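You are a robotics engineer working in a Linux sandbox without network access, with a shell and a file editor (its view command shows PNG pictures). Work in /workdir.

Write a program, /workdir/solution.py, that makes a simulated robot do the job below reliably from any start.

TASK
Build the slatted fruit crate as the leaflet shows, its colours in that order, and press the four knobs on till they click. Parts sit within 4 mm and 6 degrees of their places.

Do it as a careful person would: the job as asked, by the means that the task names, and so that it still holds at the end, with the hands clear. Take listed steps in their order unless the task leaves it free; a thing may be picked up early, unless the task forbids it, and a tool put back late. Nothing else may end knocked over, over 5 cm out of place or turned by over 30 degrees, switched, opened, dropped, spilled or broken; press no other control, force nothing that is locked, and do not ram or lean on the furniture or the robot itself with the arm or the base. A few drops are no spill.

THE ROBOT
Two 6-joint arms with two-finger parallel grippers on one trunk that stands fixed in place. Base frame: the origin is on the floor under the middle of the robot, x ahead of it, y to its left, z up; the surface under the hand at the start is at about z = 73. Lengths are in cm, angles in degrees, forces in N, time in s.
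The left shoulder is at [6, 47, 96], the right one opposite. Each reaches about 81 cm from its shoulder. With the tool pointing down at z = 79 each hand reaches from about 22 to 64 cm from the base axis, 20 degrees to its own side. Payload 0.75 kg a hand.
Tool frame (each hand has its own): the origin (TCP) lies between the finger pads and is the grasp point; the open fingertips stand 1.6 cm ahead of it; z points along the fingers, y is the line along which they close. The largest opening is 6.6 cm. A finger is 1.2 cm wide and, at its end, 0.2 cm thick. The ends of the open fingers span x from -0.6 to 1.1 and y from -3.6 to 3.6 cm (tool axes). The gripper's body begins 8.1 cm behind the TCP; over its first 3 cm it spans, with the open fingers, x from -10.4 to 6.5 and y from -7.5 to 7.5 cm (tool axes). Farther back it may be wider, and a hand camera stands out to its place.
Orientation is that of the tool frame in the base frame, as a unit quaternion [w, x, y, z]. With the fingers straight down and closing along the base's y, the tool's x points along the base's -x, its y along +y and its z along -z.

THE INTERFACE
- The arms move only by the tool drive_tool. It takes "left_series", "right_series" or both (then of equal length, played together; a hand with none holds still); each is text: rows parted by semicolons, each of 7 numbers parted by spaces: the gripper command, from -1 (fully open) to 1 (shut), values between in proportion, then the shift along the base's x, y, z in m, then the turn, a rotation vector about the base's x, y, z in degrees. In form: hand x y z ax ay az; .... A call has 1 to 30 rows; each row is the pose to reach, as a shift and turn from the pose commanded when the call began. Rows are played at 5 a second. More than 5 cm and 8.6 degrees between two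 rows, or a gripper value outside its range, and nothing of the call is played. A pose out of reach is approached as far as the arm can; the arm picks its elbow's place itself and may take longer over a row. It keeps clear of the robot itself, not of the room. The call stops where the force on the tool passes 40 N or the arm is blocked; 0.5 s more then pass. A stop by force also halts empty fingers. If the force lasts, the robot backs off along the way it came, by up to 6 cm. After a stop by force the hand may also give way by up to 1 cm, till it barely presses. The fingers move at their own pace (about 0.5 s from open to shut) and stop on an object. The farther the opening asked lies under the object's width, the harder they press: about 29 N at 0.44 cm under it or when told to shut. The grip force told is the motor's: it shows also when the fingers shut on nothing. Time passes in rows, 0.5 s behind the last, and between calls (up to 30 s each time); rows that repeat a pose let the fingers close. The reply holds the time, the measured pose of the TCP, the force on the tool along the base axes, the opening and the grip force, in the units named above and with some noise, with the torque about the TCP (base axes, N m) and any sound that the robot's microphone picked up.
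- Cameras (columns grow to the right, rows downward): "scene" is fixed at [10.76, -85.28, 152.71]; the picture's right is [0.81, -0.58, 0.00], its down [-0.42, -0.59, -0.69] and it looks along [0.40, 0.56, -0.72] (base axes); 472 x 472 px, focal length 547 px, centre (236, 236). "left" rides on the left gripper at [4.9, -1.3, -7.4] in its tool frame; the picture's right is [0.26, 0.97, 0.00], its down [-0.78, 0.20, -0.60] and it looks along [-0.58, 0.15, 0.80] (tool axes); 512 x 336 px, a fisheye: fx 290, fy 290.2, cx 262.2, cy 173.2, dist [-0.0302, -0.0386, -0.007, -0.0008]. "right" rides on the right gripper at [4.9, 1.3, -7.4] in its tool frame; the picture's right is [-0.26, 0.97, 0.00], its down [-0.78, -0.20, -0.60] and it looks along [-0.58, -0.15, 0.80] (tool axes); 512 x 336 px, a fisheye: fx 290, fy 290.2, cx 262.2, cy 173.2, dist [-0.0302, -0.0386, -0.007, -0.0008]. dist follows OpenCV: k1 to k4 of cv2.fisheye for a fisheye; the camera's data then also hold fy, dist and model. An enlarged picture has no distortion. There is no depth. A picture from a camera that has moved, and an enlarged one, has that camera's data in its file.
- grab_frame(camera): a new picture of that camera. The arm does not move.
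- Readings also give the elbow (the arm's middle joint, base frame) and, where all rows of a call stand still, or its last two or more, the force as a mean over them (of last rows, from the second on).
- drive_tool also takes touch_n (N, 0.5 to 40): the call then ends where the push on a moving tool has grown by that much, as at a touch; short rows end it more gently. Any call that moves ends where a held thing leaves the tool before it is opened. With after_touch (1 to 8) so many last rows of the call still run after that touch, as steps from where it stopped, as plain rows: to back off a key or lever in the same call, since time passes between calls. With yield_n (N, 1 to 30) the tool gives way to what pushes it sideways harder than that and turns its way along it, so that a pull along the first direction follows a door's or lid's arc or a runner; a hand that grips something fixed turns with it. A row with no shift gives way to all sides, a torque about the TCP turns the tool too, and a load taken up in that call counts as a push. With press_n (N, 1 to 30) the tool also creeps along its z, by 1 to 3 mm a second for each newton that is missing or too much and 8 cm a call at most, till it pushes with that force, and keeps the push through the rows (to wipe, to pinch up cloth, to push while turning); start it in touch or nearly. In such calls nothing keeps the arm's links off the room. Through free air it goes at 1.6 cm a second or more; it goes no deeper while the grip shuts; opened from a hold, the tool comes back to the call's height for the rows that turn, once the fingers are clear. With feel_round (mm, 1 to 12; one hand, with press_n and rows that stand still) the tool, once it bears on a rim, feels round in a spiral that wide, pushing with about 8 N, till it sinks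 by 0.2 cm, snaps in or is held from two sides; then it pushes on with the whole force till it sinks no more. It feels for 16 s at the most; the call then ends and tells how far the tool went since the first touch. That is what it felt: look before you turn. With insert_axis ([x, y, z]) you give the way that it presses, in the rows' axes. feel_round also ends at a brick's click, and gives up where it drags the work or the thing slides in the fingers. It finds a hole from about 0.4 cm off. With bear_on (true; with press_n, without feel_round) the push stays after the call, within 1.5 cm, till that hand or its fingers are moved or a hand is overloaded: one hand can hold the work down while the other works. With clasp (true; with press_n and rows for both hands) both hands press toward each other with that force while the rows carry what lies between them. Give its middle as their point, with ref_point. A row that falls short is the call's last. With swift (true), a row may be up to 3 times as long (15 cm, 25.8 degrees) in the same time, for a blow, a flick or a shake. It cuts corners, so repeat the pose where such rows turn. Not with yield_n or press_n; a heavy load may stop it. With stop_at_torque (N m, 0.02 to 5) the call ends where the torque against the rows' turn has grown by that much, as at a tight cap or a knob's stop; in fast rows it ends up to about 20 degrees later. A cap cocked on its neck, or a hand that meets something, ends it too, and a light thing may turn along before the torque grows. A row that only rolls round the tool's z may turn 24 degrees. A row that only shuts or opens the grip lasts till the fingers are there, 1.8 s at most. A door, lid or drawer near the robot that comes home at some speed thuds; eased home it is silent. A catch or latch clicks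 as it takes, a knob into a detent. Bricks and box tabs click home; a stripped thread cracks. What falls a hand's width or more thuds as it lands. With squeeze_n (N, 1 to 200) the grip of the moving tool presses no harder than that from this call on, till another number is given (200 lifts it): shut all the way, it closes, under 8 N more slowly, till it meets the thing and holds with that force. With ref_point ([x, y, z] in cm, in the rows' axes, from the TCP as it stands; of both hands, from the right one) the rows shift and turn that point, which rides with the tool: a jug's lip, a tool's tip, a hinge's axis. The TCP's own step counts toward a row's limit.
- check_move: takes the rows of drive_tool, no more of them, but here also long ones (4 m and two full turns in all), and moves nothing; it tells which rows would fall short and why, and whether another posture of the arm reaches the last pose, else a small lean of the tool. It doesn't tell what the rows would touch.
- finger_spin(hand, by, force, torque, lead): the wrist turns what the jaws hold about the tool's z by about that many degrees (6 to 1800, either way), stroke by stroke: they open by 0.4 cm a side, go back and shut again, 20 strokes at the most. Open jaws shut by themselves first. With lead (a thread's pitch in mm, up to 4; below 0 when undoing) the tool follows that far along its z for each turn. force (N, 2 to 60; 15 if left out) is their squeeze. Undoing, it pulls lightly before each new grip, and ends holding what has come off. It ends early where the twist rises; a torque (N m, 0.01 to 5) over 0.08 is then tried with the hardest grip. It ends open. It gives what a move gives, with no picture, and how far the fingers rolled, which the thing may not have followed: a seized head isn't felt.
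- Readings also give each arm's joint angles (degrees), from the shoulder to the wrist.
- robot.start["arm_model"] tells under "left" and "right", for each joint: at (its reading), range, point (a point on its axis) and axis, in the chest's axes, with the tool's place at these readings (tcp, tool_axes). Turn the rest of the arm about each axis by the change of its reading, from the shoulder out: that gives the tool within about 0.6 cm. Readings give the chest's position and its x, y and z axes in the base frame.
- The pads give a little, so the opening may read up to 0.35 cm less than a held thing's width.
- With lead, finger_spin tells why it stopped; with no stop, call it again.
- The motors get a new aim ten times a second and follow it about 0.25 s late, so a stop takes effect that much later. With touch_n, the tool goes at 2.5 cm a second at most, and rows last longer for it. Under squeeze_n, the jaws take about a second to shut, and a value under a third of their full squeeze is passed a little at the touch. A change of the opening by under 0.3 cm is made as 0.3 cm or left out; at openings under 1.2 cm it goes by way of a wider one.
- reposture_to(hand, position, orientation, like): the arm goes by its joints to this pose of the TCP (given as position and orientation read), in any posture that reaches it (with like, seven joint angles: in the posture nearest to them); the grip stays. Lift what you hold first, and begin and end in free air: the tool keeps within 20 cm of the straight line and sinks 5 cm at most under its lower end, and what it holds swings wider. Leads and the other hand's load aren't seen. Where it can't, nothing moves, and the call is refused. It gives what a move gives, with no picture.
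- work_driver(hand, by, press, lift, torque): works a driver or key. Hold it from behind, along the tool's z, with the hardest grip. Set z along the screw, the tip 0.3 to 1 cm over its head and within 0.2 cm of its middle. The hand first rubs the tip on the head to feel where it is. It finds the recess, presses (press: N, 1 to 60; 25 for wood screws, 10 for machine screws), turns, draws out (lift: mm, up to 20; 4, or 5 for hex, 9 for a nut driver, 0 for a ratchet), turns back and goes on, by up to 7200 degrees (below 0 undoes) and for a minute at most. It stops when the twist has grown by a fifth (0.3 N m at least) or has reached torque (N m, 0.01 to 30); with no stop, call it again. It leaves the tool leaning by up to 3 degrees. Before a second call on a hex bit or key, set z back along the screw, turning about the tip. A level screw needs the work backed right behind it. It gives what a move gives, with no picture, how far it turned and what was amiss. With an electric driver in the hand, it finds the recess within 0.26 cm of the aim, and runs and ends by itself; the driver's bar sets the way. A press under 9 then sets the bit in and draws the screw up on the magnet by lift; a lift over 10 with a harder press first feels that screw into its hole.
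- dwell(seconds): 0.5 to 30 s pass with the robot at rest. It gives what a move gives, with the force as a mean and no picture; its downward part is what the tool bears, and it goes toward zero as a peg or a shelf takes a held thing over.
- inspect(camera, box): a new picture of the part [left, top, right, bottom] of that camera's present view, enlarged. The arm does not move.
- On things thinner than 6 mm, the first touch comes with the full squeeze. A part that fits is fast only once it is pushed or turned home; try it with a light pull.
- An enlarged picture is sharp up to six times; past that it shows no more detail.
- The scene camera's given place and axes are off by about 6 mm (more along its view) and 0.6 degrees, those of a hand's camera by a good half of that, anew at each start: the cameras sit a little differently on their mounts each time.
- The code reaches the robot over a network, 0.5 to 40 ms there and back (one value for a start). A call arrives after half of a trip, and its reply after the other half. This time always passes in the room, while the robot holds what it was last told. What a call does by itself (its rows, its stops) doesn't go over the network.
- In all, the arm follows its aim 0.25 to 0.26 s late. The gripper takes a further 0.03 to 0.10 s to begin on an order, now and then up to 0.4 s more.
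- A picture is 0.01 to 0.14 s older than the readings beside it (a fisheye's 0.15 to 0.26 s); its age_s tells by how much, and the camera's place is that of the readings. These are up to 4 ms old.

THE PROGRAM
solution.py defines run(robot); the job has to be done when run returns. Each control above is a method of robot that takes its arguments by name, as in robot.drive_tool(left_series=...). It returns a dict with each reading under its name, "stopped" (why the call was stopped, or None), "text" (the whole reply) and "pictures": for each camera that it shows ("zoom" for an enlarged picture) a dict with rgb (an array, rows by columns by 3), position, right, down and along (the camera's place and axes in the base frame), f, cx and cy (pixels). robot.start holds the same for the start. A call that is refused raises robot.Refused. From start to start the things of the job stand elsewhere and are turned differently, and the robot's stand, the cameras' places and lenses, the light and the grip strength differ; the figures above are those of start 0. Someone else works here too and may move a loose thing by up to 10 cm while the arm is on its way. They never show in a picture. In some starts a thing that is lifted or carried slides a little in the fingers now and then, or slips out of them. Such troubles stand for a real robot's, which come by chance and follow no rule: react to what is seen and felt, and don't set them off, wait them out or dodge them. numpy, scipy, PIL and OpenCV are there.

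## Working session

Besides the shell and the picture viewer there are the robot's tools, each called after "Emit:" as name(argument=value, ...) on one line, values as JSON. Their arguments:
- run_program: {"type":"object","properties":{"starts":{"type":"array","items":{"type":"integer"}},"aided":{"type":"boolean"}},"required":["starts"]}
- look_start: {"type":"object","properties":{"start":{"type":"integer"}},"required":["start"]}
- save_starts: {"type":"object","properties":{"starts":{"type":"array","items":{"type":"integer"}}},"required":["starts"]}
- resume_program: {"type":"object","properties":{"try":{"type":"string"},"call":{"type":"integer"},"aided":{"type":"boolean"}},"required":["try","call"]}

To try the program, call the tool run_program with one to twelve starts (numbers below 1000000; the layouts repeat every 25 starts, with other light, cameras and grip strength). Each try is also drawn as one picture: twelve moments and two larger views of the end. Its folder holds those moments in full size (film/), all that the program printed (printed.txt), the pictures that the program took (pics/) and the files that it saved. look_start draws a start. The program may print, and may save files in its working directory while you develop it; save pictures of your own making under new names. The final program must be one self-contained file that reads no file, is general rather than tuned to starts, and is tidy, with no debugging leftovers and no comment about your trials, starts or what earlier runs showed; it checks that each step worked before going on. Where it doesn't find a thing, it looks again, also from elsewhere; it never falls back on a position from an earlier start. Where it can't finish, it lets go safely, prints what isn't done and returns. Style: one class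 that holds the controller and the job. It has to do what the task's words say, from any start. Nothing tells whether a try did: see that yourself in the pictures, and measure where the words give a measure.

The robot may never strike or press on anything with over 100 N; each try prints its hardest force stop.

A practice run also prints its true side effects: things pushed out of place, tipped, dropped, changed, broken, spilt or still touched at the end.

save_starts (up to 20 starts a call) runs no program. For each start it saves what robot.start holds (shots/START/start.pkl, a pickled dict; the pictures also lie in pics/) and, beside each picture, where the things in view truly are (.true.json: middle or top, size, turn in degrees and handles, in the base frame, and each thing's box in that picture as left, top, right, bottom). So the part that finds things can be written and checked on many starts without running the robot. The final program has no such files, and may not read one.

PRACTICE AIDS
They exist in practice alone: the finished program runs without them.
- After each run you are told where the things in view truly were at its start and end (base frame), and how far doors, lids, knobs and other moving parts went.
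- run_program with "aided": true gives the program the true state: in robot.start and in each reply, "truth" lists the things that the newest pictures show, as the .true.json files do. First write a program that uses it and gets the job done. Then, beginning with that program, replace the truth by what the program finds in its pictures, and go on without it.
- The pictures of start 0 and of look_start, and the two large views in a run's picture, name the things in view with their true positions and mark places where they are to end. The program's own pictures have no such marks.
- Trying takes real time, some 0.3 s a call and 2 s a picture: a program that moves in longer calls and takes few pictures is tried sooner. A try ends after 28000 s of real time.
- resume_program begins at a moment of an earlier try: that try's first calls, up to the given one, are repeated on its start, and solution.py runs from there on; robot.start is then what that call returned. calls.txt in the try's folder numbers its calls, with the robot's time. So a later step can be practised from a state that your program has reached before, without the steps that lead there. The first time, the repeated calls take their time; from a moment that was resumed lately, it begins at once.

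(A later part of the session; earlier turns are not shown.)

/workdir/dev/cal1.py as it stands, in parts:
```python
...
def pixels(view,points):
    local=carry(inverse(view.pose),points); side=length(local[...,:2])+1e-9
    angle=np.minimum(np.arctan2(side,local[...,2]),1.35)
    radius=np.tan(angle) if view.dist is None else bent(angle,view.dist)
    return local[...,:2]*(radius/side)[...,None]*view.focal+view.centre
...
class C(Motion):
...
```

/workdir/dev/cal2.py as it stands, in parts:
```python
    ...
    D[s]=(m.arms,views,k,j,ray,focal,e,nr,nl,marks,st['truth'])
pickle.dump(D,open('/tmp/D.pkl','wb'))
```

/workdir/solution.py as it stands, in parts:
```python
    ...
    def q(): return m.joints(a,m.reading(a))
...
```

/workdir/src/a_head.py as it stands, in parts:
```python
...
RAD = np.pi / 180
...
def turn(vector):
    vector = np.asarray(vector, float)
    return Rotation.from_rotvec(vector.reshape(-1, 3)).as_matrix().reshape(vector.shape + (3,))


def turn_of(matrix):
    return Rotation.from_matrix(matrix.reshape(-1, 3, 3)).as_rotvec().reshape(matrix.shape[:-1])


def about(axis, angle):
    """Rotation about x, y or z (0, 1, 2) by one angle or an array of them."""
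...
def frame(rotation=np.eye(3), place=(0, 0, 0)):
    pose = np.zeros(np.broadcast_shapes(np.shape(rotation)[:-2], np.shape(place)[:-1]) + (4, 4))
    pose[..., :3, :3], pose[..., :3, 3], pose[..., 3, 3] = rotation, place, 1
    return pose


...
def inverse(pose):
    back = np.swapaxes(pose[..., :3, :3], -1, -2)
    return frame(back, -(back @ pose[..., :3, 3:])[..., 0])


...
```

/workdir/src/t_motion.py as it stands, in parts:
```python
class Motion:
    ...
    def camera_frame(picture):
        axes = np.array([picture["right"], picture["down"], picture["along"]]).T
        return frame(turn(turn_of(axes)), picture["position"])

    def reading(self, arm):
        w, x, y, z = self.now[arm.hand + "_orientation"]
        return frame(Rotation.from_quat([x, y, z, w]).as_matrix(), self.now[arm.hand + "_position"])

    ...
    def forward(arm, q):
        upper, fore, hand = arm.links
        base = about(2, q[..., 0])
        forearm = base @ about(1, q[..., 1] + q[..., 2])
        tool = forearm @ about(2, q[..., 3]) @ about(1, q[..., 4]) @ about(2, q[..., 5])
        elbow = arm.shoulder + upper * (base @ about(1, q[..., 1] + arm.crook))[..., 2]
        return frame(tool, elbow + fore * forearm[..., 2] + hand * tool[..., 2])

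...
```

```bash
cd /workdir; python - <<'EOF'
import pickle,numpy as np,glob
np.set_printoptions(precision=2,suppress=True,linewidth=200)
log=pickle.load(open(sorted(glob.glob('runs/010*'))[0]+'/log.pkl','rb'))
for l in log:
    if l[0]=='arrive': q0=l[2]; print(np.degrees(q0))
    print(l[0][:5].ljust(5),'%5.1f'%l[1],'%5.2f'%np.degrees(l[2]-q0)[0],np.degrees(l[3]-q0),np.degrees(l[2]-l[3]),np.array(l[4]) if len(l)>4 else '')
EOF
```

```text
[ 37.48   8.36 104.92   0.    66.72  37.48]
arriv   5.4  0.00 [-0.53 -1.29  0.81  0.22  1.33 -0.61] [ 0.53  1.29 -0.81 -0.22 -1.33  0.61] [-8.7 -6.8 -1.3]
cam     0.0  0.00 [-0.45 -1.06  0.58  0.16  1.45 -0.52] [ 0.45  1.06 -0.58 -0.16 -1.45  0.52] 
cam     0.0  0.00 [-0.45 -0.98  0.53  0.16  1.42 -0.52] [ 0.45  0.98 -0.53 -0.16 -1.42  0.52] 
cam     0.0  0.00 [-0.44 -0.94  0.5   0.16  1.41 -0.51] [ 0.44  0.94 -0.5  -0.16 -1.41  0.51] 
dwell   6.6  0.00 [-0.39 -0.97  0.51  0.05  1.28 -0.41] [ 0.39  0.97 -0.51 -0.05 -1.28  0.41] [-6.9 -5.7 -0.7]
dwell   7.7  0.00 [-0.37 -0.92  0.41  0.05  1.34 -0.39] [ 0.37  0.92 -0.41 -0.05 -1.34  0.39] [-7.1 -6.9  0.4]
dwell   9.2  0.00 [-0.39 -0.98  0.45  0.08  1.2  -0.42] [ 0.39  0.98 -0.45 -0.08 -1.2   0.42] [-6.2 -5.3  0. ]
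dwell  11.7  0.00 [-0.37 -0.89  0.28  0.08  1.27 -0.4 ] [ 0.37  0.89 -0.28 -0.08 -1.27  0.4 ] [-5.9 -4.3  0.7]
dwell  16.3  0.00 [-0.35 -0.84  0.19  0.1   1.15 -0.51] [ 0.35  0.84 -0.19 -0.1  -1.15  0.51] [-3.9 -3.   1.5]
same   17.0  0.00 [-0.35 -0.81  0.16  0.1   1.16 -0.5 ] [ 0.35  0.81 -0.16 -0.1  -1.16  0.5 ] [-4.  -2.7 -0.2]
same   17.7  0.00 [-0.34 -0.8   0.14  0.1   1.16 -0.49] [ 0.34  0.8  -0.14 -0.1  -1.16  0.49] [-3.9 -3.9  0.9]
same   18.5  0.00 [-0.33 -0.78  0.11  0.1   1.17 -0.49] [ 0.33  0.78 -0.11 -0.1  -1.17  0.49] [-3.3 -3.   0.7]
same   19.2  0.00 [-0.33 -0.78  0.11  0.1   1.17 -0.49] [ 0.33  0.78 -0.11 -0.1  -1.17  0.49] [-2.5 -3.1  0.7]
same   20.0  0.00 [-0.33 -0.75  0.08  0.1   1.18 -0.48] [ 0.33  0.75 -0.08 -0.1  -1.18  0.48] [-3.1 -2.2  1.7]
same   20.7  0.00 [-0.33 -0.75  0.08  0.1   1.18 -0.48] [ 0.33  0.75 -0.08 -0.1  -1.18  0.48] [-2.9 -1.7  1.1]
loop   21.4  0.10 [-0.25 -0.77  0.08  0.22  0.97 -0.33] [ 0.35  0.99  0.04 -0.12 -0.87  0.43] [2.8 0.9 3.6]
loop   22.2  0.20 [-0.1  -0.79  0.2   0.13  0.93 -0.03] [ 0.3   1.23  0.04  0.07 -0.73  0.23] [2.  0.3 4.3]
loop   22.9  0.30 [-0.07 -0.63  0.31  0.33  1.1  -0.08] [ 0.37  1.29  0.05 -0.03 -0.8   0.38] [-1.2 -0.7  2.1]
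loop   23.6  0.40 [-0.07 -0.38  0.19  0.53  1.39 -0.05] [ 0.47  1.26  0.29 -0.13 -0.99  0.45] [1.7 1.1 3.5]
loop   24.4  0.50 [ 0.01 -0.17  0.46  0.66  1.26 -0.01] [ 0.49  1.27  0.14 -0.16 -0.76  0.51] [1.9 0.2 4.2]
loop   25.1  0.60 [0.02 0.03 0.71 0.8  1.15 0.06] [ 0.58  1.29  0.01 -0.2  -0.55  0.54] [ 2.  -0.3  3.8]
loop   25.9  0.70 [0.39 0.57 0.68 0.85 1.63 0.29] [ 0.31  0.97  0.16 -0.15 -0.93  0.41] [-1.8 -2.8  1.7]
loop   26.6  0.80 [0.49 0.56 0.84 0.93 1.57 0.35] [ 0.31  1.2   0.12 -0.13 -0.77  0.45] [1.6 0.8 4. ]
loop   27.4  0.90 [0.48 0.84 0.88 1.06 1.59 0.29] [ 0.42  1.14  0.2  -0.16 -0.69  0.61] [2.1 1.  3.6]
loop   28.2  1.00 [0.52 1.14 0.93 1.18 1.74 0.39] [ 0.48  1.06  0.27 -0.18 -0.74  0.61] [0.3 0.2 2. ]
loop   28.9  0.90 [0.58 1.12 1.09 0.99 1.74 0.53] [ 0.32  0.86 -0.01 -0.09 -0.84  0.37] [ 0.3 -0.3  2.8]
loop   29.7  0.80 [0.59 1.13 1.08 0.97 1.9  0.55] [ 0.21  0.63 -0.12 -0.17 -1.1   0.25] [-5.8 -4.4 -2.4]
loop   30.4  0.70 [0.58 1.16 1.04 0.96 1.91 0.43] [ 0.12  0.38 -0.2  -0.26 -1.21  0.27] [-2.7 -1.7  0.1]
loop   31.1  0.60 [0.58 1.11 1.08 0.81 1.74 0.49] [ 0.02  0.21 -0.36 -0.21 -1.14  0.11] [-3.1 -1.5 -1.3]
loop   31.9  0.50 [0.46 1.16 1.02 0.84 1.43 0.24] [ 0.04 -0.06 -0.42 -0.34 -0.93  0.26] [ 2.2  2.4 -1.6]
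loop   32.6  0.40 [0.34 1.18 0.82 0.76 1.52 0.27] [ 0.06 -0.3  -0.34 -0.36 -1.12  0.13] [-3.6 -2.6 -5.1]
loop   33.4  0.30 [0.3  1.16 0.84 0.68 1.43 0.25] [ 0.   -0.5  -0.48 -0.38 -1.13  0.05] [-1.3  0.5 -3.5]
loop   34.1  0.20 [0.1  1.12 0.69 0.42 1.5  0.05] [ 0.1  -0.68 -0.45 -0.22 -1.3   0.15] [-0.9 -0.5 -5.4]
loop   34.8  0.10 [-0.06  1.09  0.61  0.53  1.39 -0.16] [ 0.16 -0.87 -0.49 -0.43 -1.29  0.26] [-0.1  0.8 -4.6]
loop   35.6  0.00 [-0.18  0.92  0.32  0.52  1.28 -0.15] [ 0.18 -0.92 -0.32 -0.52 -1.28  0.15] [-1.2 -0.6 -6.5]
loop   36.5 -0.10 [-0.3   0.67  0.17  0.31  1.25 -0.2 ] [ 0.2  -0.89 -0.29 -0.41 -1.35  0.1 ] [ 0.4  0.  -5.6]
loop   37.3 -0.20 [-0.31  0.51  0.07  0.09  1.23 -0.23] [ 0.11 -0.95 -0.31 -0.29 -1.43  0.03] [-0.5  0.1 -5.5]
loop   38.0 -0.30 [-0.44  0.04 -0.03  0.03  0.97 -0.45] [ 0.14 -0.7  -0.33 -0.33 -1.27  0.15] [ 2.2  1.6 -4. ]
loop   38.7 -0.40 [-0.42 -0.24 -0.   -0.07  0.72 -0.39] [ 0.02 -0.64 -0.48 -0.33 -1.12 -0.01] [ 0.9  1.  -5. ]
loop   39.5 -0.50 [-0.62 -0.26 -0.34 -0.02  0.77 -0.61] [ 0.12 -0.84 -0.26 -0.48 -1.27  0.11] [ 1.3  1.6 -5.3]
loop   40.2 -0.60 [-0.63 -0.35 -0.45 -0.35  0.76 -0.96] [ 0.03 -0.97 -0.27 -0.25 -1.36  0.36] [-0.6  0.5 -5.2]
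loop   41.0 -0.70 [-0.83 -0.54 -0.55 -0.2   0.65 -1.1 ] [ 0.13 -1.   -0.29 -0.5  -1.35  0.4 ] [-0.6  1.3 -6.6]
loop   41.7 -0.80 [-0.85 -0.99 -0.54 -0.41  0.25 -1.15] [ 0.05 -0.77 -0.42 -0.39 -1.05  0.35] [ 2.6  2.7 -4.1]
loop   42.4 -0.90 [-0.92 -1.02 -0.99 -0.7   0.35 -1.11] [ 0.02 -0.96 -0.09 -0.2  -1.25  0.21] [-1.  -1.6 -7.2]
loop   43.2 -1.00 [-1.06 -1.34 -0.96 -0.69  0.06 -1.38] [ 0.06 -0.86 -0.24 -0.31 -1.06  0.38] [ 3.4  4.8 -2.8]
loop   43.9 -0.80 [-1.18 -1.34 -0.99 -0.59  0.03 -1.54] [ 0.38 -0.42  0.03 -0.21 -0.83  0.74] [ 6.2  4.3 -0.5]
loop   44.8 -0.60 [-1.04 -1.39 -0.96 -0.35  0.16 -1.37] [ 0.44  0.07  0.24 -0.25 -0.76  0.77] [ 5.2  2.9 -0.2]
loop   45.5 -0.40 [-0.87 -1.41 -0.83 -0.04  0.27 -0.97] [ 0.47  0.53  0.35 -0.36 -0.67  0.57] [3.2 1.  2.4]
loop   46.2 -0.20 [-0.64 -1.44 -0.5   0.15  0.4  -0.69] [ 0.44  1.    0.26 -0.35 -0.6   0.49] [2.6 0.9 4. ]
loop   47.0  0.00 [-0.26 -1.22 -0.26  0.09  0.84 -0.18] [ 0.26  1.22  0.26 -0.09 -0.84  0.18] [2.1 1.1 3.8]
same   47.7  0.00 [-0.25 -1.24 -0.18  0.09  0.77 -0.18] [ 0.25  1.24  0.18 -0.09 -0.77  0.18] [2.2 0.4 3.4]
same   48.4  0.00 [-0.32 -1.24 -0.13  0.17  0.82 -0.27] [ 0.32  1.24  0.13 -0.17 -0.82  0.27] [ 0.6 -0.9  2.9]
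[ 39.81  42.63  49.44  -0.    87.93 -50.19]
arriv  52.5  0.00 [-0.47 -0.33  0.4   0.45  1.24 -0.48] [ 0.47  0.33 -0.4  -0.45 -1.24  0.48] [-15.4 -13.7  -3.7]
cam     0.0  0.00 [-0.35 -0.1   0.06  0.42  1.46 -0.39] [ 0.35  0.1  -0.06 -0.42 -1.46  0.39] 
cam     0.0  0.00 [-0.33 -0.02 -0.09  0.42  1.49 -0.39] [ 0.33  0.02  0.09 -0.42 -1.49  0.39] 
cam     0.0  0.00 [-0.33  0.01 -0.14  0.42  1.5  -0.39] [ 0.33 -0.01  0.14 -0.42 -1.5   0.39] 
dwell  53.7  0.00 [-0.39  0.04 -0.21  0.45  1.49 -0.57] [ 0.39 -0.04  0.21 -0.45 -1.49  0.57] [-15.1 -13.4  -4. ]
dwell  54.7  0.00 [-0.43 -0.13  0.07  0.58  1.15 -0.61] [ 0.43  0.13 -0.07 -0.58 -1.15  0.61] [-14.3 -13.5  -3.7]
dwell  56.3  0.00 [-0.42 -0.09 -0.01  0.58  1.2  -0.59] [ 0.42  0.09  0.01 -0.58 -1.2   0.59] [-13.  -10.8  -3.4]
dwell  58.8  0.00 [-0.39  0.01 -0.23  0.58  1.32 -0.57] [ 0.39 -0.01  0.23 -0.58 -1.32  0.57] [-10.7  -8.8  -1.8]
dwell  63.4  0.00 [-0.36  0.09 -0.36  0.58  1.37 -0.53] [ 0.36 -0.09  0.36 -0.58 -1.37  0.53] [-7.9 -7.2 -0.8]
same   64.1  0.00 [-0.35  0.11 -0.37  0.58  1.36 -0.53] [ 0.35 -0.11  0.37 -0.58 -1.36  0.53] [-7.1 -5.7 -1.1]
same   64.8  0.00 [-0.35  0.11 -0.37  0.58  1.36 -0.53] [ 0.35 -0.11  0.37 -0.58 -1.36  0.53] [-7.2 -6.3 -0.4]
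same   65.6  0.00 [-0.36  0.13 -0.4   0.58  1.36 -0.53] [ 0.36 -0.13  0.4  -0.58 -1.36  0.53] [-6.8 -6.  -1.2]
same   66.3  0.00 [-0.36  0.13 -0.4   0.58  1.36 -0.53] [ 0.36 -0.13  0.4  -0.58 -1.36  0.53] [-6.1 -5.7 -0.9]
same   67.1  0.00 [-0.35  0.11 -0.34  0.58  1.33 -0.53] [ 0.35 -0.11  0.34 -0.58 -1.33  0.53] [-6.5 -6.3 -0.1]
same   67.8  0.00 [-0.34  0.13 -0.38  0.58  1.34 -0.52] [ 0.34 -0.13  0.38 -0.58 -1.34  0.52] [-6.5 -5.1 -0.2]
loop   68.5  0.10 [-0.3   0.24 -0.56  0.46  1.52 -0.47] [ 0.4  -0.02  0.68 -0.36 -1.42  0.57] [-0.9 -1.9  2. ]
loop   69.3  0.20 [-0.19  0.49 -0.39  0.52  1.68 -0.37] [ 0.39 -0.05  0.63 -0.32 -1.48  0.57] [-9.1 -8.1 -1.5]
loop   70.0  0.30 [-0.07  0.69 -0.54  0.73  1.88 -0.25] [ 0.37 -0.03  0.9  -0.43 -1.58  0.55] [-4.1 -2.6  0.9]
loop   70.8  0.40 [ 0.08  0.95 -0.37  0.71  1.78 -0.1 ] [ 0.32 -0.07  0.85 -0.31 -1.38  0.5 ] [-4.4 -4.   1.2]
loop   71.5  0.50 [ 0.2   1.1  -0.14  0.66  1.97  0.02] [ 0.3   0.    0.74 -0.16 -1.47  0.48] [-3.1 -3.3 -0.1]
loop   72.2  0.60 [0.23 1.1  0.21 0.87 1.87 0.05] [ 0.37  0.22  0.51 -0.27 -1.27  0.55] [4.4 2.7 4.6]
loop   73.0  0.70 [0.36 1.41 0.31 0.83 1.92 0.09] [ 0.34  0.13  0.53 -0.13 -1.22  0.61] [-5.3 -4.8  0.9]
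loop   73.7  0.80 [0.36 1.44 0.53 1.03 2.04 0.08] [ 0.44  0.32  0.43 -0.23 -1.24  0.72] [4.4 3.1 5.1]
loop   74.5  0.90 [0.61 1.57 0.82 1.15 1.85 0.48] [ 0.29  0.41  0.26 -0.25 -0.95  0.42] [-1.8 -2.3  1.9]
loop   75.2  1.00 [0.65 1.92 0.71 1.22 2.18 0.52] [ 0.35  0.28  0.49 -0.22 -1.18  0.48] [ 0.6 -0.5  1.4]
loop   75.9  0.90 [0.63 2.27 0.35 1.3  2.66 0.5 ] [ 0.27 -0.29  0.73 -0.4  -1.76  0.4 ] [-4.3 -3.5  0. ]
loop   76.7  0.80 [0.62 2.25 0.38 1.3  2.65 0.49] [ 0.18 -0.49  0.58 -0.5  -1.85  0.31] [-9.  -7.8 -0.8]
loop   77.4  0.70 [0.68 2.19 0.51 0.96 2.44 0.4 ] [ 0.02 -0.65  0.33 -0.26 -1.74  0.3 ] [-10.1  -8.7  -2.4]
loop   78.1  0.60 [0.59 2.19 0.31 0.97 2.53 0.47] [ 0.01 -0.87  0.41 -0.37 -1.93  0.13] [-12.6  -9.4  -3.2]
loop   78.9  0.50 [0.56 2.18 0.28 0.87 2.32 0.45] [-0.06 -1.08  0.32 -0.37 -1.82  0.05] [-8.8 -7.3 -2.9]
loop   79.6  0.40 [0.37 2.16 0.23 0.77 2.05 0.26] [ 0.03 -1.28  0.25 -0.37 -1.65  0.14] [4.1 4.3 0.1]
loop   80.4  0.30 [ 0.19  2.13  0.08  0.89  2.01 -0.09] [ 0.11 -1.47  0.28 -0.59 -1.71  0.39] [-8.5 -5.5 -3.8]
loop   81.1  0.20 [ 0.14  2.17 -0.1   0.79  1.91 -0.14] [ 0.06 -1.73  0.34 -0.59 -1.71  0.34] [ 0.4  1.5 -2.5]
loop   81.8  0.10 [ 0.09  2.12 -0.53  0.72  1.82 -0.18] [ 0.01 -1.9   0.65 -0.62 -1.72  0.28] [-6.5 -5.3 -5.8]
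loop   82.6  0.00 [ 0.    2.02 -0.53  0.62  1.79 -0.26] [-0.   -2.02  0.53 -0.62 -1.79  0.26] [ 3.   4.5 -2.6]
loop   83.3 -0.10 [-0.07  2.09 -0.75  0.28  1.8  -0.33] [-0.03 -2.31  0.63 -0.38 -1.9   0.23] [ 1.2  1.9 -3.1]
loop   84.0 -0.20 [-0.26  1.95 -0.84  0.32  1.45 -0.6 ] [ 0.06 -2.39  0.6  -0.52 -1.65  0.4 ] [13.5 11.5 -1.4]
loop   84.8 -0.30 [-0.36  1.75 -1.37  0.24  1.83 -0.69] [ 0.06 -2.41  1.01 -0.54 -2.13  0.39] [-4.1 -4.3 -6.1]
loop   85.5 -0.40 [-0.39  1.81 -1.53 -0.09  1.79 -0.71] [-0.01 -2.69  1.05 -0.31 -2.19  0.31] [ 4.1  4.1 -3. ]
loop   86.3 -0.50 [-0.41  1.68 -1.62 -0.07  1.78 -0.73] [-0.09 -2.78  1.02 -0.43 -2.28  0.23] [-1.9 -1.3 -5.3]
loop   87.0 -0.60 [-0.66  1.36 -1.59 -0.02  1.5  -0.82] [ 0.06 -2.68  0.87 -0.58 -2.1   0.22] [ 8.5  7.1 -2.5]
loop   87.8 -0.70 [-0.76  0.91 -1.61 -0.05  1.16 -0.93] [ 0.06 -2.45  0.77 -0.65 -1.86  0.23] [10.3  9.2 -1.2]
loop   88.5 -0.80 [-0.83  1.   -1.87 -0.28  1.3  -0.99] [ 0.03 -2.76  0.91 -0.52 -2.1   0.19] [-0.4  0.5 -5.3]
loop   89.2 -0.90 [-0.95  0.8  -2.   -0.35  1.27 -1.03] [ 0.05 -2.78  0.92 -0.55 -2.17  0.13] [ 4.3  3.5 -4. ]
loop   90.1 -1.00 [-1.06  0.33 -1.76 -0.39  0.82 -1.06] [ 0.06 -2.53  0.56 -0.61 -1.82  0.06] [ 3.   3.7 -3.2]
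loop   90.8 -0.80 [-1.09  0.26 -1.91 -0.37  0.8  -1.09] [ 0.29 -2.02  0.95 -0.43 -1.6   0.29] [ 5.1  3.  -2.1]
loop   91.5 -0.60 [-1.01  0.16 -1.49 -0.28  0.72 -1.01] [ 0.41 -1.48  0.77 -0.32 -1.32  0.41] [14.9 10.6  3.4]
loop   92.3 -0.40 [-0.81  0.18 -1.24 -0.22  0.93 -0.64] [ 0.41 -1.06  0.76 -0.18 -1.33  0.24] [7.3 5.4 1.6]
loop   93.0 -0.20 [-0.65  0.1  -0.71  0.09  0.85 -0.49] [ 0.45 -0.54  0.47 -0.29 -1.05  0.29] [7.3 4.2 1.9]
loop   93.8  0.00 [-0.48  0.21 -0.91  0.38  1.54 -0.33] [ 0.48 -0.21  0.91 -0.38 -1.54  0.33] [-6.2 -5.5 -0.8]
same   94.5  0.00 [-0.47  0.2  -0.88  0.38  1.52 -0.31] [ 0.47 -0.2   0.88 -0.38 -1.52  0.31] [-6.1 -5.2 -0.5]
same   95.2  0.00 [-0.46  0.18 -0.82  0.38  1.48 -0.3 ] [ 0.46 -0.18  0.82 -0.38 -1.48  0.3 ] [-6.2 -5.2 -0.2]
```

```bash
cd /workdir; cat > dev/cal4.py <<'EOF'
import sys; sys.argv=sys.argv[:1]; __name__='x'
exec(open('/workdir/dev/cal1.py').read())
np.set_printoptions(precision=3)
A=[]
for s in (0,2,3,5,6,8,9,11):
    st,out=pickle.load(open(f'/workdir/runs/009_start{s}/survey.pkl','rb'))
    m=C(types.SimpleNamespace(start=st)); a=m.arms['right']; a.mount=frame(turn(np.array([-25.68,-33.38,100.8])*RAD),[4.86,1.29,-7.37])
    for o in out:
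        if o['cam']=='right':
            m.now=o['now']; q=np.delete(m.now['right_joint angles'],2)*RAD; P=m.reading(a); F=m.forward(a,q); Cc=m.camera_frame(o['pic'])@inverse(a.mount)
            el=a.shoulder+a.links[0]*(about(2,q[0])@about(1,q[1]+a.crook))[:,2]
            d=lambda X,Y: np.r_[X[:3,3]-Y[:3,3],turn_of(X[:3,:3]@Y[:3,:3].T)/RAD]
            A.append(np.r_[d(F,P),d(F,Cc),d(P,Cc),el-m.now['right_elbow']])
A=np.array(A)
for n,i in (('joints-pose',0),('joints-cam',6),('pose-cam',12),('elbow',18)): print(n,A[:,i:i+6].mean(0),A[:,i:i+6].std(0))
print(o['now']['text']); print({k:v for k,v in o['pic'].items() if k!='rgb'}); print(o['now'])
EOF
python dev/cal4.py
```

```text
joints-pose [ 0.     0.006 -0.007  0.001  0.025  0.043] [0.025 0.026 0.03  0.07  0.067 0.058]
joints-cam [ 0.008  0.01  -0.008  0.007  0.025  0.038] [0.05  0.048 0.029 0.062 0.07  0.055]
pose-cam [ 0.008  0.004 -0.001  0.006 -0.    -0.005] [0.05  0.044 0.015 0.064 0.051 0.055]
elbow [-0.     0.    -0.003] [0.034 0.032 0.032]Traceback (most recent call last):
  File "/workdir/dev/cal4.py", line 16, in <module>
    print(o['now']['text']); print({k:v for k,v in o['pic'].items() if k!='rgb'}); print(o['now'])
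          ~^^^^^^^
KeyError: 'now'
```

```bash
cd /workdir; python - <<'EOF'
import pickle,numpy as np
st,out=pickle.load(open('/workdir/runs/009_start5/survey.pkl','rb'))
o=out[12]; print({k:v for k,v in o['pic'].items() if k!='rgb'}); print(o['now']['text']); print({k:v for k,v in out[2]['pic'].items() if k!='rgb'})
for o in out[9:20]:
    A=np.array([o['pic'][k] for k in ('right','down','along')]); print(np.abs(A@A.T-np.eye(3)).max(),o['pic'].get('age_s'))
EOF
cat runs/009_start5/pics/012_right.json; sed -n 10,16p runs/009_start5/calls.txt | cut -c1-200
```

```text
{'position': array([ 38.54, -26.58, 104.82]), 'right': array([-0.9397,  0.3411,  0.0241]), 'down': array([0.2925, 0.7651, 0.5736]), 'along': array([ 0.1772,  0.546 , -0.8188]), 'f': 290.0, 'cx': 262.2, 'cy': 173.2, 'fy': 290.2, 'dist': array([-0.0302, -0.0386, -0.007 , -0.0008]), 'model': 'fisheye', 'age_s': 0.251}
time: 10.9
left_position: [26.13, 39.97, 110.32]
left_orientation: [-0.009, 0.172, 0.985, -0.002]
left_ft_force: [5.5, -2.4, 2.1]
left_torque: [0.0, -0.15, 0.01]
left_opening: 6.6
left_finger_force: 0.0
left_joint angles: [18.9, -26.2, 0.0, 107.1, 0.4, 100.2, -0.9]
left_elbow: [-1.5, 49.61, 125.5]
right_position: [40.05, -22.01, 97.34]
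right_orientation: [-0.018, -0.675, 0.737, 0.005]
right_ft_force: [10.0, 9.3, 0.9]
right_torque: [0.12, -0.26, -0.05]
right_opening: 6.6
right_finger_force: 0.1
right_joint angles: [36.2, 15.2, 0.0, 86.6, 0.3, 80.4, -48.9]
right_elbow: [17.0, -39.01, 123.39]
right joints allow a turn about the tool's z of: [220.0, -120.0]
chest position: [0.0, -0.0, 96.01]
chest axes: [[1.0, 0.0, 0.0], [0.0, 1.0, 0.0], [0.0, 0.0, 1.0]]
{'position': array([ 45.68,  51.09, 157.94]), 'right': array([-0.9999,  0.014 ,  0.    ]), 'down': array([ 0.0115,  0.8215, -0.5701]), 'along': array([-0.008 , -0.5701, -0.8215]), 'f': 1190.2, 'cx': 709.5, 'cy': -234.5, 'age_s': 0.047}
0.00018009999999990534 0.251
8.523999999999579e-05 0.24
0.00013737999999996475 0.229
8.807999999994568e-05 0.251
9.094000000000466e-05 0.239
9.985000000001243e-05 0.251
0.00011937000000000028 0.24
4.875000000002161e-05 0.228
0.00013166000000008893 0.251
0.0002479200000000681 0.24
0.00014871999999999412 0.251
{"position": [26.55, -28.48, 110.28], "right": [0.2522, 0.9659, -0.06], "down": [0.8762, -0.2016, 0.4378], "along": [0.4107, -0.1629, -0.897], "f": 290.0, "cx": 262.2, "cy": 173.2, "fy": 290.2, "dist": [-0.0302, -0.0386, -0.007, -0.0008], "model": "fisheye", "age_s": 0.251}10 2.8 s inspect
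11 4.7 s drive_tool
12 4.7 s grab_frame
13 6.7 s drive_tool
14 6.7 s grab_frame
15 8.3 s drive_tool
16 8.3 s grab_frame
```

```bash
cd /workdir; cat > dev/an5.py <<'EOF'
import sys; sys.argv=sys.argv[:1]; __name__='x'
exec(open('/workdir/dev/cal1.py').read())
st,out=pickle.load(open('/workdir/runs/009_start5/survey.pkl','rb'))
m=C(types.SimpleNamespace(start=st)); a=m.arms['right']
log=pickle.load(open('/workdir/runs/010_start5/log.pkl','rb'))
def jac(q):
    F=m.forward(a,q); G=m.forward(a,q+np.eye(6)*1e-5)
    return np.c_[(G[:,:3,3]-F[:3,3])/100,turn_of(G[:,:3,:3]@F[:3,:3].T)]/1e-5
for l in log:
    if l[0]=='cam': continue
    if l[0]=='arrive': q0=l[2]
    tau=jac(l[3])@np.r_[l[4],l[5]]; F=m.forward(a,l[3]); G=m.forward(a,l[2])
    d=about(2,q0[0]).T@(F[:3,3]-G[:3,3])*10; w=about(2,q0[0]).T@turn_of(F[:3,:3]@G[:3,:3].T)/RAD
    print(l[0][:4],'%5.2f'%np.degrees(l[2]-q0)[0],np.degrees(l[2]-l[3]),tau,np.round(d,1),w)
EOF
python dev/an5.py | sed -n '1,47p'
```

```text
arri  0.00 [ 0.53  1.29 -0.81 -0.22 -1.33  0.61] [-0.03  1.06  4.14 -0.12  2.5  -0.04] [-8.5 -2.7  4.6] [ 0.22  0.85 -0.  ]
dwel  0.00 [ 0.39  0.97 -0.51 -0.05 -1.28  0.41] [-0.07  0.75  3.28 -0.14  2.04 -0.07] [-6.8 -2.3  3.9] [0.05 0.82 0.  ]
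dwel  0.00 [ 0.37  0.92 -0.41 -0.05 -1.34  0.39] [-0.39  0.39  3.28 -0.31  2.25 -0.06] [-6.5 -2.2  4.1] [0.05 0.82 0.  ]
dwel  0.00 [ 0.39  0.98 -0.45 -0.08 -1.2   0.42] [-0.14  0.4   2.76 -0.14  1.81 -0.04] [-6.2 -2.3  4.3] [0.08 0.66 0.  ]
dwel  0.00 [ 0.37  0.89 -0.28 -0.08 -1.27  0.4 ] [ 0.08  0.14  2.32 -0.01  1.67 -0.03] [-5.6 -2.2  4.5] [0.08 0.66 0.  ]
dwel  0.00 [ 0.35  0.84 -0.19 -0.1  -1.15  0.51] [-0.   -0.28  1.29 -0.03  1.14 -0.01] [-4.7 -2.   4.6] [0.1  0.5  0.11]
same  0.00 [ 0.35  0.81 -0.16 -0.1  -1.16  0.5 ] [ 0.15  0.33  1.7  -0.01  1.09 -0.05] [-4.5 -2.   4.6] [0.1  0.5  0.11]
same  0.00 [ 0.34  0.8  -0.14 -0.1  -1.16  0.49] [-0.22 -0.07  1.6  -0.18  1.22 -0.06] [-4.5 -1.9  4.6] [0.1  0.5  0.11]
same  0.00 [ 0.33  0.78 -0.11 -0.1  -1.17  0.49] [-0.1  -0.03  1.33 -0.1   1.01 -0.05] [-4.3 -1.9  4.6] [0.1  0.5  0.11]
same  0.00 [ 0.33  0.78 -0.11 -0.1  -1.17  0.49] [-0.32 -0.03  1.16 -0.22  0.91 -0.04] [-4.3 -1.9  4.6] [0.1  0.5  0.11]
same  0.00 [ 0.33  0.75 -0.08 -0.1  -1.18  0.48] [ 0.08 -0.42  0.85 -0.04  0.88 -0.03] [-4.2 -1.8  4.6] [0.1  0.5  0.11]
same  0.00 [ 0.33  0.75 -0.08 -0.1  -1.18  0.48] [ 0.18 -0.21  0.86  0.05  0.78 -0.03] [-4.2 -1.8  4.6] [0.1  0.5  0.11]
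loop  0.10 [ 0.35  0.99  0.04 -0.12 -0.87  0.43] [-0.34 -1.14 -1.59 -0.2  -0.27 -0.03] [-2.3 -1.9  6.7] [ 0.12 -0.17  0.04]
loop  0.20 [ 0.3   1.23  0.04  0.07 -0.73  0.23] [-0.34 -1.57 -1.66 -0.18 -0.27 -0.03] [-1.7 -2.2  8.2] [-0.06 -0.54 -0.04]
loop  0.30 [ 0.37  1.29  0.05 -0.03 -0.8   0.38] [ 0.1  -0.93 -0.32 -0.06  0.1  -0.03] [-1.8 -2.3  8.7] [ 0.04 -0.55  0.  ]
loop  0.40 [ 0.47  1.26  0.29 -0.13 -0.99  0.45] [-0.01 -1.52 -1.76 -0.09 -0.55 -0.05] [-1.1 -2.7  9.6] [ 0.14 -0.55 -0.07]
loop  0.50 [ 0.49  1.27  0.14 -0.16 -0.76  0.51] [-0.28 -1.67 -1.71 -0.31 -0.36 -0.09] [-1.  -2.6  9. ] [ 0.17 -0.65 -0.03]
loop  0.60 [ 0.58  1.29  0.01 -0.2  -0.55  0.54] [-0.52 -1.45 -1.47 -0.31 -0.26 -0.02] [-1.  -3.1  8.4] [ 0.21 -0.75 -0.11]
loop  0.70 [ 0.31  0.97  0.16 -0.15 -0.93  0.41] [-0.44 -0.73  0.36 -0.14  0.43  0.03] [-1.6 -1.5  7.2] [ 0.16 -0.21  0.05]
loop  0.80 [ 0.31  1.2   0.12 -0.13 -0.77  0.45] [-0.15 -1.42 -1.5  -0.04 -0.19  0.01] [-1.1 -1.6  8.4] [ 0.15 -0.56  0.09]
loop  0.90 [ 0.42  1.14  0.2  -0.16 -0.69  0.61] [-0.17 -1.56 -1.82 -0.17 -0.56 -0.02] [-0.3 -2.1  8.4] [ 0.2  -0.66  0.13]
loop  1.00 [ 0.48  1.06  0.27 -0.18 -0.74  0.61] [ 0.05 -1.04 -0.92 -0.1  -0.33 -0.06] [-0.1 -2.5  8.2] [ 0.22 -0.6   0.06]
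loop  0.90 [ 0.32  0.86 -0.01 -0.09 -0.84  0.37] [-0.12 -0.99 -0.7  -0.02  0.07 -0.03] [-2.3 -1.8  5.7] [ 0.11 -0.01  0.02]
loop  0.80 [ 0.21  0.63 -0.12 -0.17 -1.1   0.25] [ 0.08  0.9   2.72  0.03  1.13 -0.03] [-4.  -0.8  3.7] [ 0.17  0.59 -0.02]
loop  0.70 [ 0.12  0.38 -0.2  -0.26 -1.21  0.27] [ 0.13  0.24  1.16 -0.    0.77  0.01] [-5.1  0.   1.8] [0.25 1.03 0.06]
loop  0.60 [ 0.02  0.21 -0.36 -0.21 -1.14  0.11] [0.24 0.82 1.64 0.19 0.85 0.04] [-5.9  0.5 -0.1] [0.19 1.29 0.02]
loop  0.50 [ 0.04 -0.06 -0.42 -0.34 -0.93  0.26] [ 0.13  0.74 -0.36  0.18 -0.37  0.06] [-5.7  0.8 -2.1] [0.32 1.41 0.09]
loop  0.40 [ 0.06 -0.3  -0.34 -0.36 -1.12  0.13] [-0.    1.79  2.51  0.1   0.56  0.06] [-6.   0.8 -3.3] [ 0.33  1.76 -0.07]
loop  0.30 [ 0.   -0.5  -0.48 -0.38 -1.13  0.05] [0.39 1.45 1.28 0.28 0.24 0.05] [-7.   1.2 -5.3] [ 0.34  2.11 -0.11]
loop  0.20 [ 0.1  -0.68 -0.45 -0.22 -1.3   0.15] [0.01 2.19 1.9  0.09 0.3  0.05] [-7.5  0.  -6.4] [ 0.2   2.44 -0.03]
loop  0.10 [ 0.16 -0.87 -0.49 -0.43 -1.29  0.26] [0.23 1.96 1.35 0.15 0.15 0.03] [-7.8  0.3 -7.8] [ 0.4   2.65 -0.07]
loop  0.00 [ 0.18 -0.92 -0.32 -0.52 -1.28  0.15] [0.07 2.35 2.03 0.06 0.09 0.02] [-6.8  0.5 -7.4] [ 0.48  2.52 -0.23]
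loop -0.10 [ 0.2  -0.89 -0.29 -0.41 -1.35  0.1 ] [-0.15  2.17  1.49  0.02 -0.    0.06] [-6.8  0.  -7.1] [ 0.39  2.52 -0.27]
loop -0.20 [ 0.11 -0.95 -0.31 -0.29 -1.43  0.03] [0.11 2.24 1.75 0.04 0.2  0.03] [-7.2  0.2 -7.7] [ 0.27  2.69 -0.2 ]
loop -0.30 [ 0.14 -0.7  -0.33 -0.33 -1.27  0.15] [-0.07  1.68  0.48  0.08 -0.3   0.05] [-6.6  0.2 -6.2] [ 0.32  2.3  -0.12]
loop -0.40 [ 0.02 -0.64 -0.48 -0.33 -1.12 -0.01] [ 0.1   2.08  1.2   0.01 -0.03  0.  ] [-6.8  1.  -6.6] [ 0.32  2.24 -0.16]
loop -0.50 [ 0.12 -0.84 -0.26 -0.48 -1.27  0.11] [ 0.19  2.2   1.09  0.07 -0.15 -0.  ] [-6.1  0.8 -6.9] [ 0.46  2.36 -0.19]
loop -0.60 [ 0.03 -0.97 -0.27 -0.25 -1.36  0.36] [0.27 2.07 1.6  0.17 0.14 0.02] [-6.6  0.7 -7.9] [0.25 2.59 0.22]
loop -0.70 [ 0.13 -1.   -0.29 -0.5  -1.35  0.4 ] [0.49 2.7  1.96 0.24 0.16 0.04] [-6.6  0.8 -8.3] [0.49 2.64 0.07]
loop -0.80 [ 0.05 -0.77 -0.42 -0.39 -1.05  0.35] [ 0.2   1.76  0.29  0.22 -0.44  0.04] [-6.1  1.  -7.4] [0.38 2.23 0.15]
loop -0.90 [ 0.02 -0.96 -0.09 -0.2  -1.25  0.21] [-0.32  2.62  2.43 -0.02  0.23  0.05] [-5.1  0.6 -7.1] [0.2  2.3  0.11]
loop -1.00 [ 0.06 -0.86 -0.24 -0.31 -1.06  0.38] [ 0.7   1.25 -0.64  0.34 -0.83  0.02] [-5.2  0.6 -7.3] [0.3  2.17 0.19]
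loop -0.80 [ 0.38 -0.42  0.03 -0.21 -0.83  0.74] [-0.06  0.25 -1.99 -0.01 -1.32 -0.  ] [-2.9 -1.9 -2.8] [0.18 1.23 0.27]
loop -0.60 [ 0.44  0.07  0.24 -0.25 -0.76  0.77] [-0.25 -0.3  -2.03 -0.15 -1.45 -0.03] [-1.4 -2.2  1.5] [0.21 0.46 0.23]
loop -0.40 [ 0.47  0.53  0.35 -0.36 -0.67  0.57] [-0.35 -1.28 -1.98 -0.32 -0.96 -0.07] [-0.3 -2.   5.2] [ 0.32 -0.21 -0.03]
loop -0.20 [ 0.44  1.    0.26 -0.35 -0.6   0.49] [-0.32 -1.88 -2.26 -0.2  -0.86 -0.  ] [-0.3 -1.8  7.8] [ 0.31 -0.66 -0.07]
loop  0.00 [ 0.26  1.22  0.26 -0.09 -0.84  0.18] [-0.16 -1.48 -1.79  0.02 -0.47  0.01] [-1.  -1.4  9.3] [ 0.08 -0.64 -0.11]
```

```bash
cd /workdir; cat > dev/col.py <<'EOF'
import sys; sys.argv=sys.argv[:1]; __name__='x'
exec(open('/workdir/dev/cal1.py').read())
import io,contextlib
D=pickle.load(open('/tmp/D.pkl','rb'))
img=np.full((900,1000,3),255,np.uint8); tops=[]
for s in D:
    st,out=pickle.load(open(f'/workdir/runs/009_start{s}/survey.pkl','rb'))
    views=D[s][1]; order=[o for c in('right','left','scene') for o in out[:-1] if o['cam']==c]
    X,Y=np.meshgrid(np.arange(15,90,.25),np.arange(-80,50,.25),indexing='ij'); P=np.stack([X,Y,0*X+74.2],-1)
    stack=[]
    for cam in ('right','left','scene'):
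        cs=[]
        for v,o in zip(views,order):
            if o['cam']!=cam: continue
            px=pixels(v,P.reshape(-1,3)).reshape(X.shape+(2,)).astype(np.float32)
            c=cv2.remap(o['pic']['rgb'],px,None,cv2.INTER_LINEAR).astype(np.float32); c[c.max(2)<35]=np.nan
            cs.append(c)
        cs=np.array(cs); inner=cs[:,(36-15)*4:(58-15)*4,(80-45)*4:(80+25)*4].reshape(-1,3); inner=inner[~np.isnan(inner[:,0])]
        lo=inner.min(1); w=inner[(lo>np.percentile(lo,65))&(inner.max(1)<250)]; white=np.median(w,0); print(s,cam,white,end=' | ')
        cs=cs/white*white.mean(); stack.append(cs)
        f=cs.reshape(-1,3)[::37]; f=f[~np.isnan(f[:,0])]
        L=np.log(f+8); a=L[:,0]-L[:,1]; b=L[:,2]-L[:,1]
        u=np.clip((a*220+420).astype(int),0,999); vv=np.clip((-b*220+400).astype(int),0,899); img[vv,u]=np.clip(f,0,255)
    print()
    import warnings; warnings.simplefilter('ignore')
    cs=np.concatenate(stack); cs[(np.nanmax(cs,3)<80)&(np.nanmax(cs,3)-np.nanmin(cs,3)<20)]=np.nan
    tops.append(np.nan_to_num(np.nanmedian(cs,0)).clip(0,255).astype(np.uint8)[::-1,::-1])
for g in np.arange(-1.5,2.6,.5):
    cv2.line(img,(int(g*220+420),0),(int(g*220+420),899),(200,200,200)); cv2.putText(img,'%.1f'%g,(int(g*220+420),12),0,.4,(0,0,0))
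    cv2.line(img,(0,int(-g*220+400)),(999,int(-g*220+400)),(200,200,200)); cv2.putText(img,'%.1f'%g,(0,int(-g*220+400)),0,.4,(0,0,0))
cv2.imwrite('/tmp/c.png',img[...,::-1]); cv2.imwrite('/tmp/t.png',np.vstack([np.hstack(tops[i:i+3]+[0*tops[0]]*(i==6)) for i in (0,3,6)])[...,::-1])
EOF
python dev/col.py
```

```text
0 right [234. 236. 219.] | 0 left [211. 203. 187.] | 0 scene [244. 232. 211.] | 
2 right [221. 212. 189.] | 2 left [223. 215. 194.] | 2 scene [220. 200. 172.] | 
3 right [239. 225. 200.] | 3 left [227. 223. 202.] | 3 scene [241. 232. 206.] | 
5 right [232. 230. 216.] | 5 left [228. 218. 195.] | 5 scene [168. 178. 165.] | 
6 right [234. 214. 184.] | 6 left [205. 199. 179.] | 6 scene [203. 182. 160.] | 
8 right [238. 226. 200.] | 8 left [211. 199. 172.] | 8 scene [195. 189. 164.] | 
9 right [230. 216. 188.] | 9 left [211. 196. 171.] | 9 scene [191.5 180.  158. ] | 
11 right [226. 204. 176.] | 11 left [201. 190. 170.] | 11 scene [203. 187. 162.] | 
```

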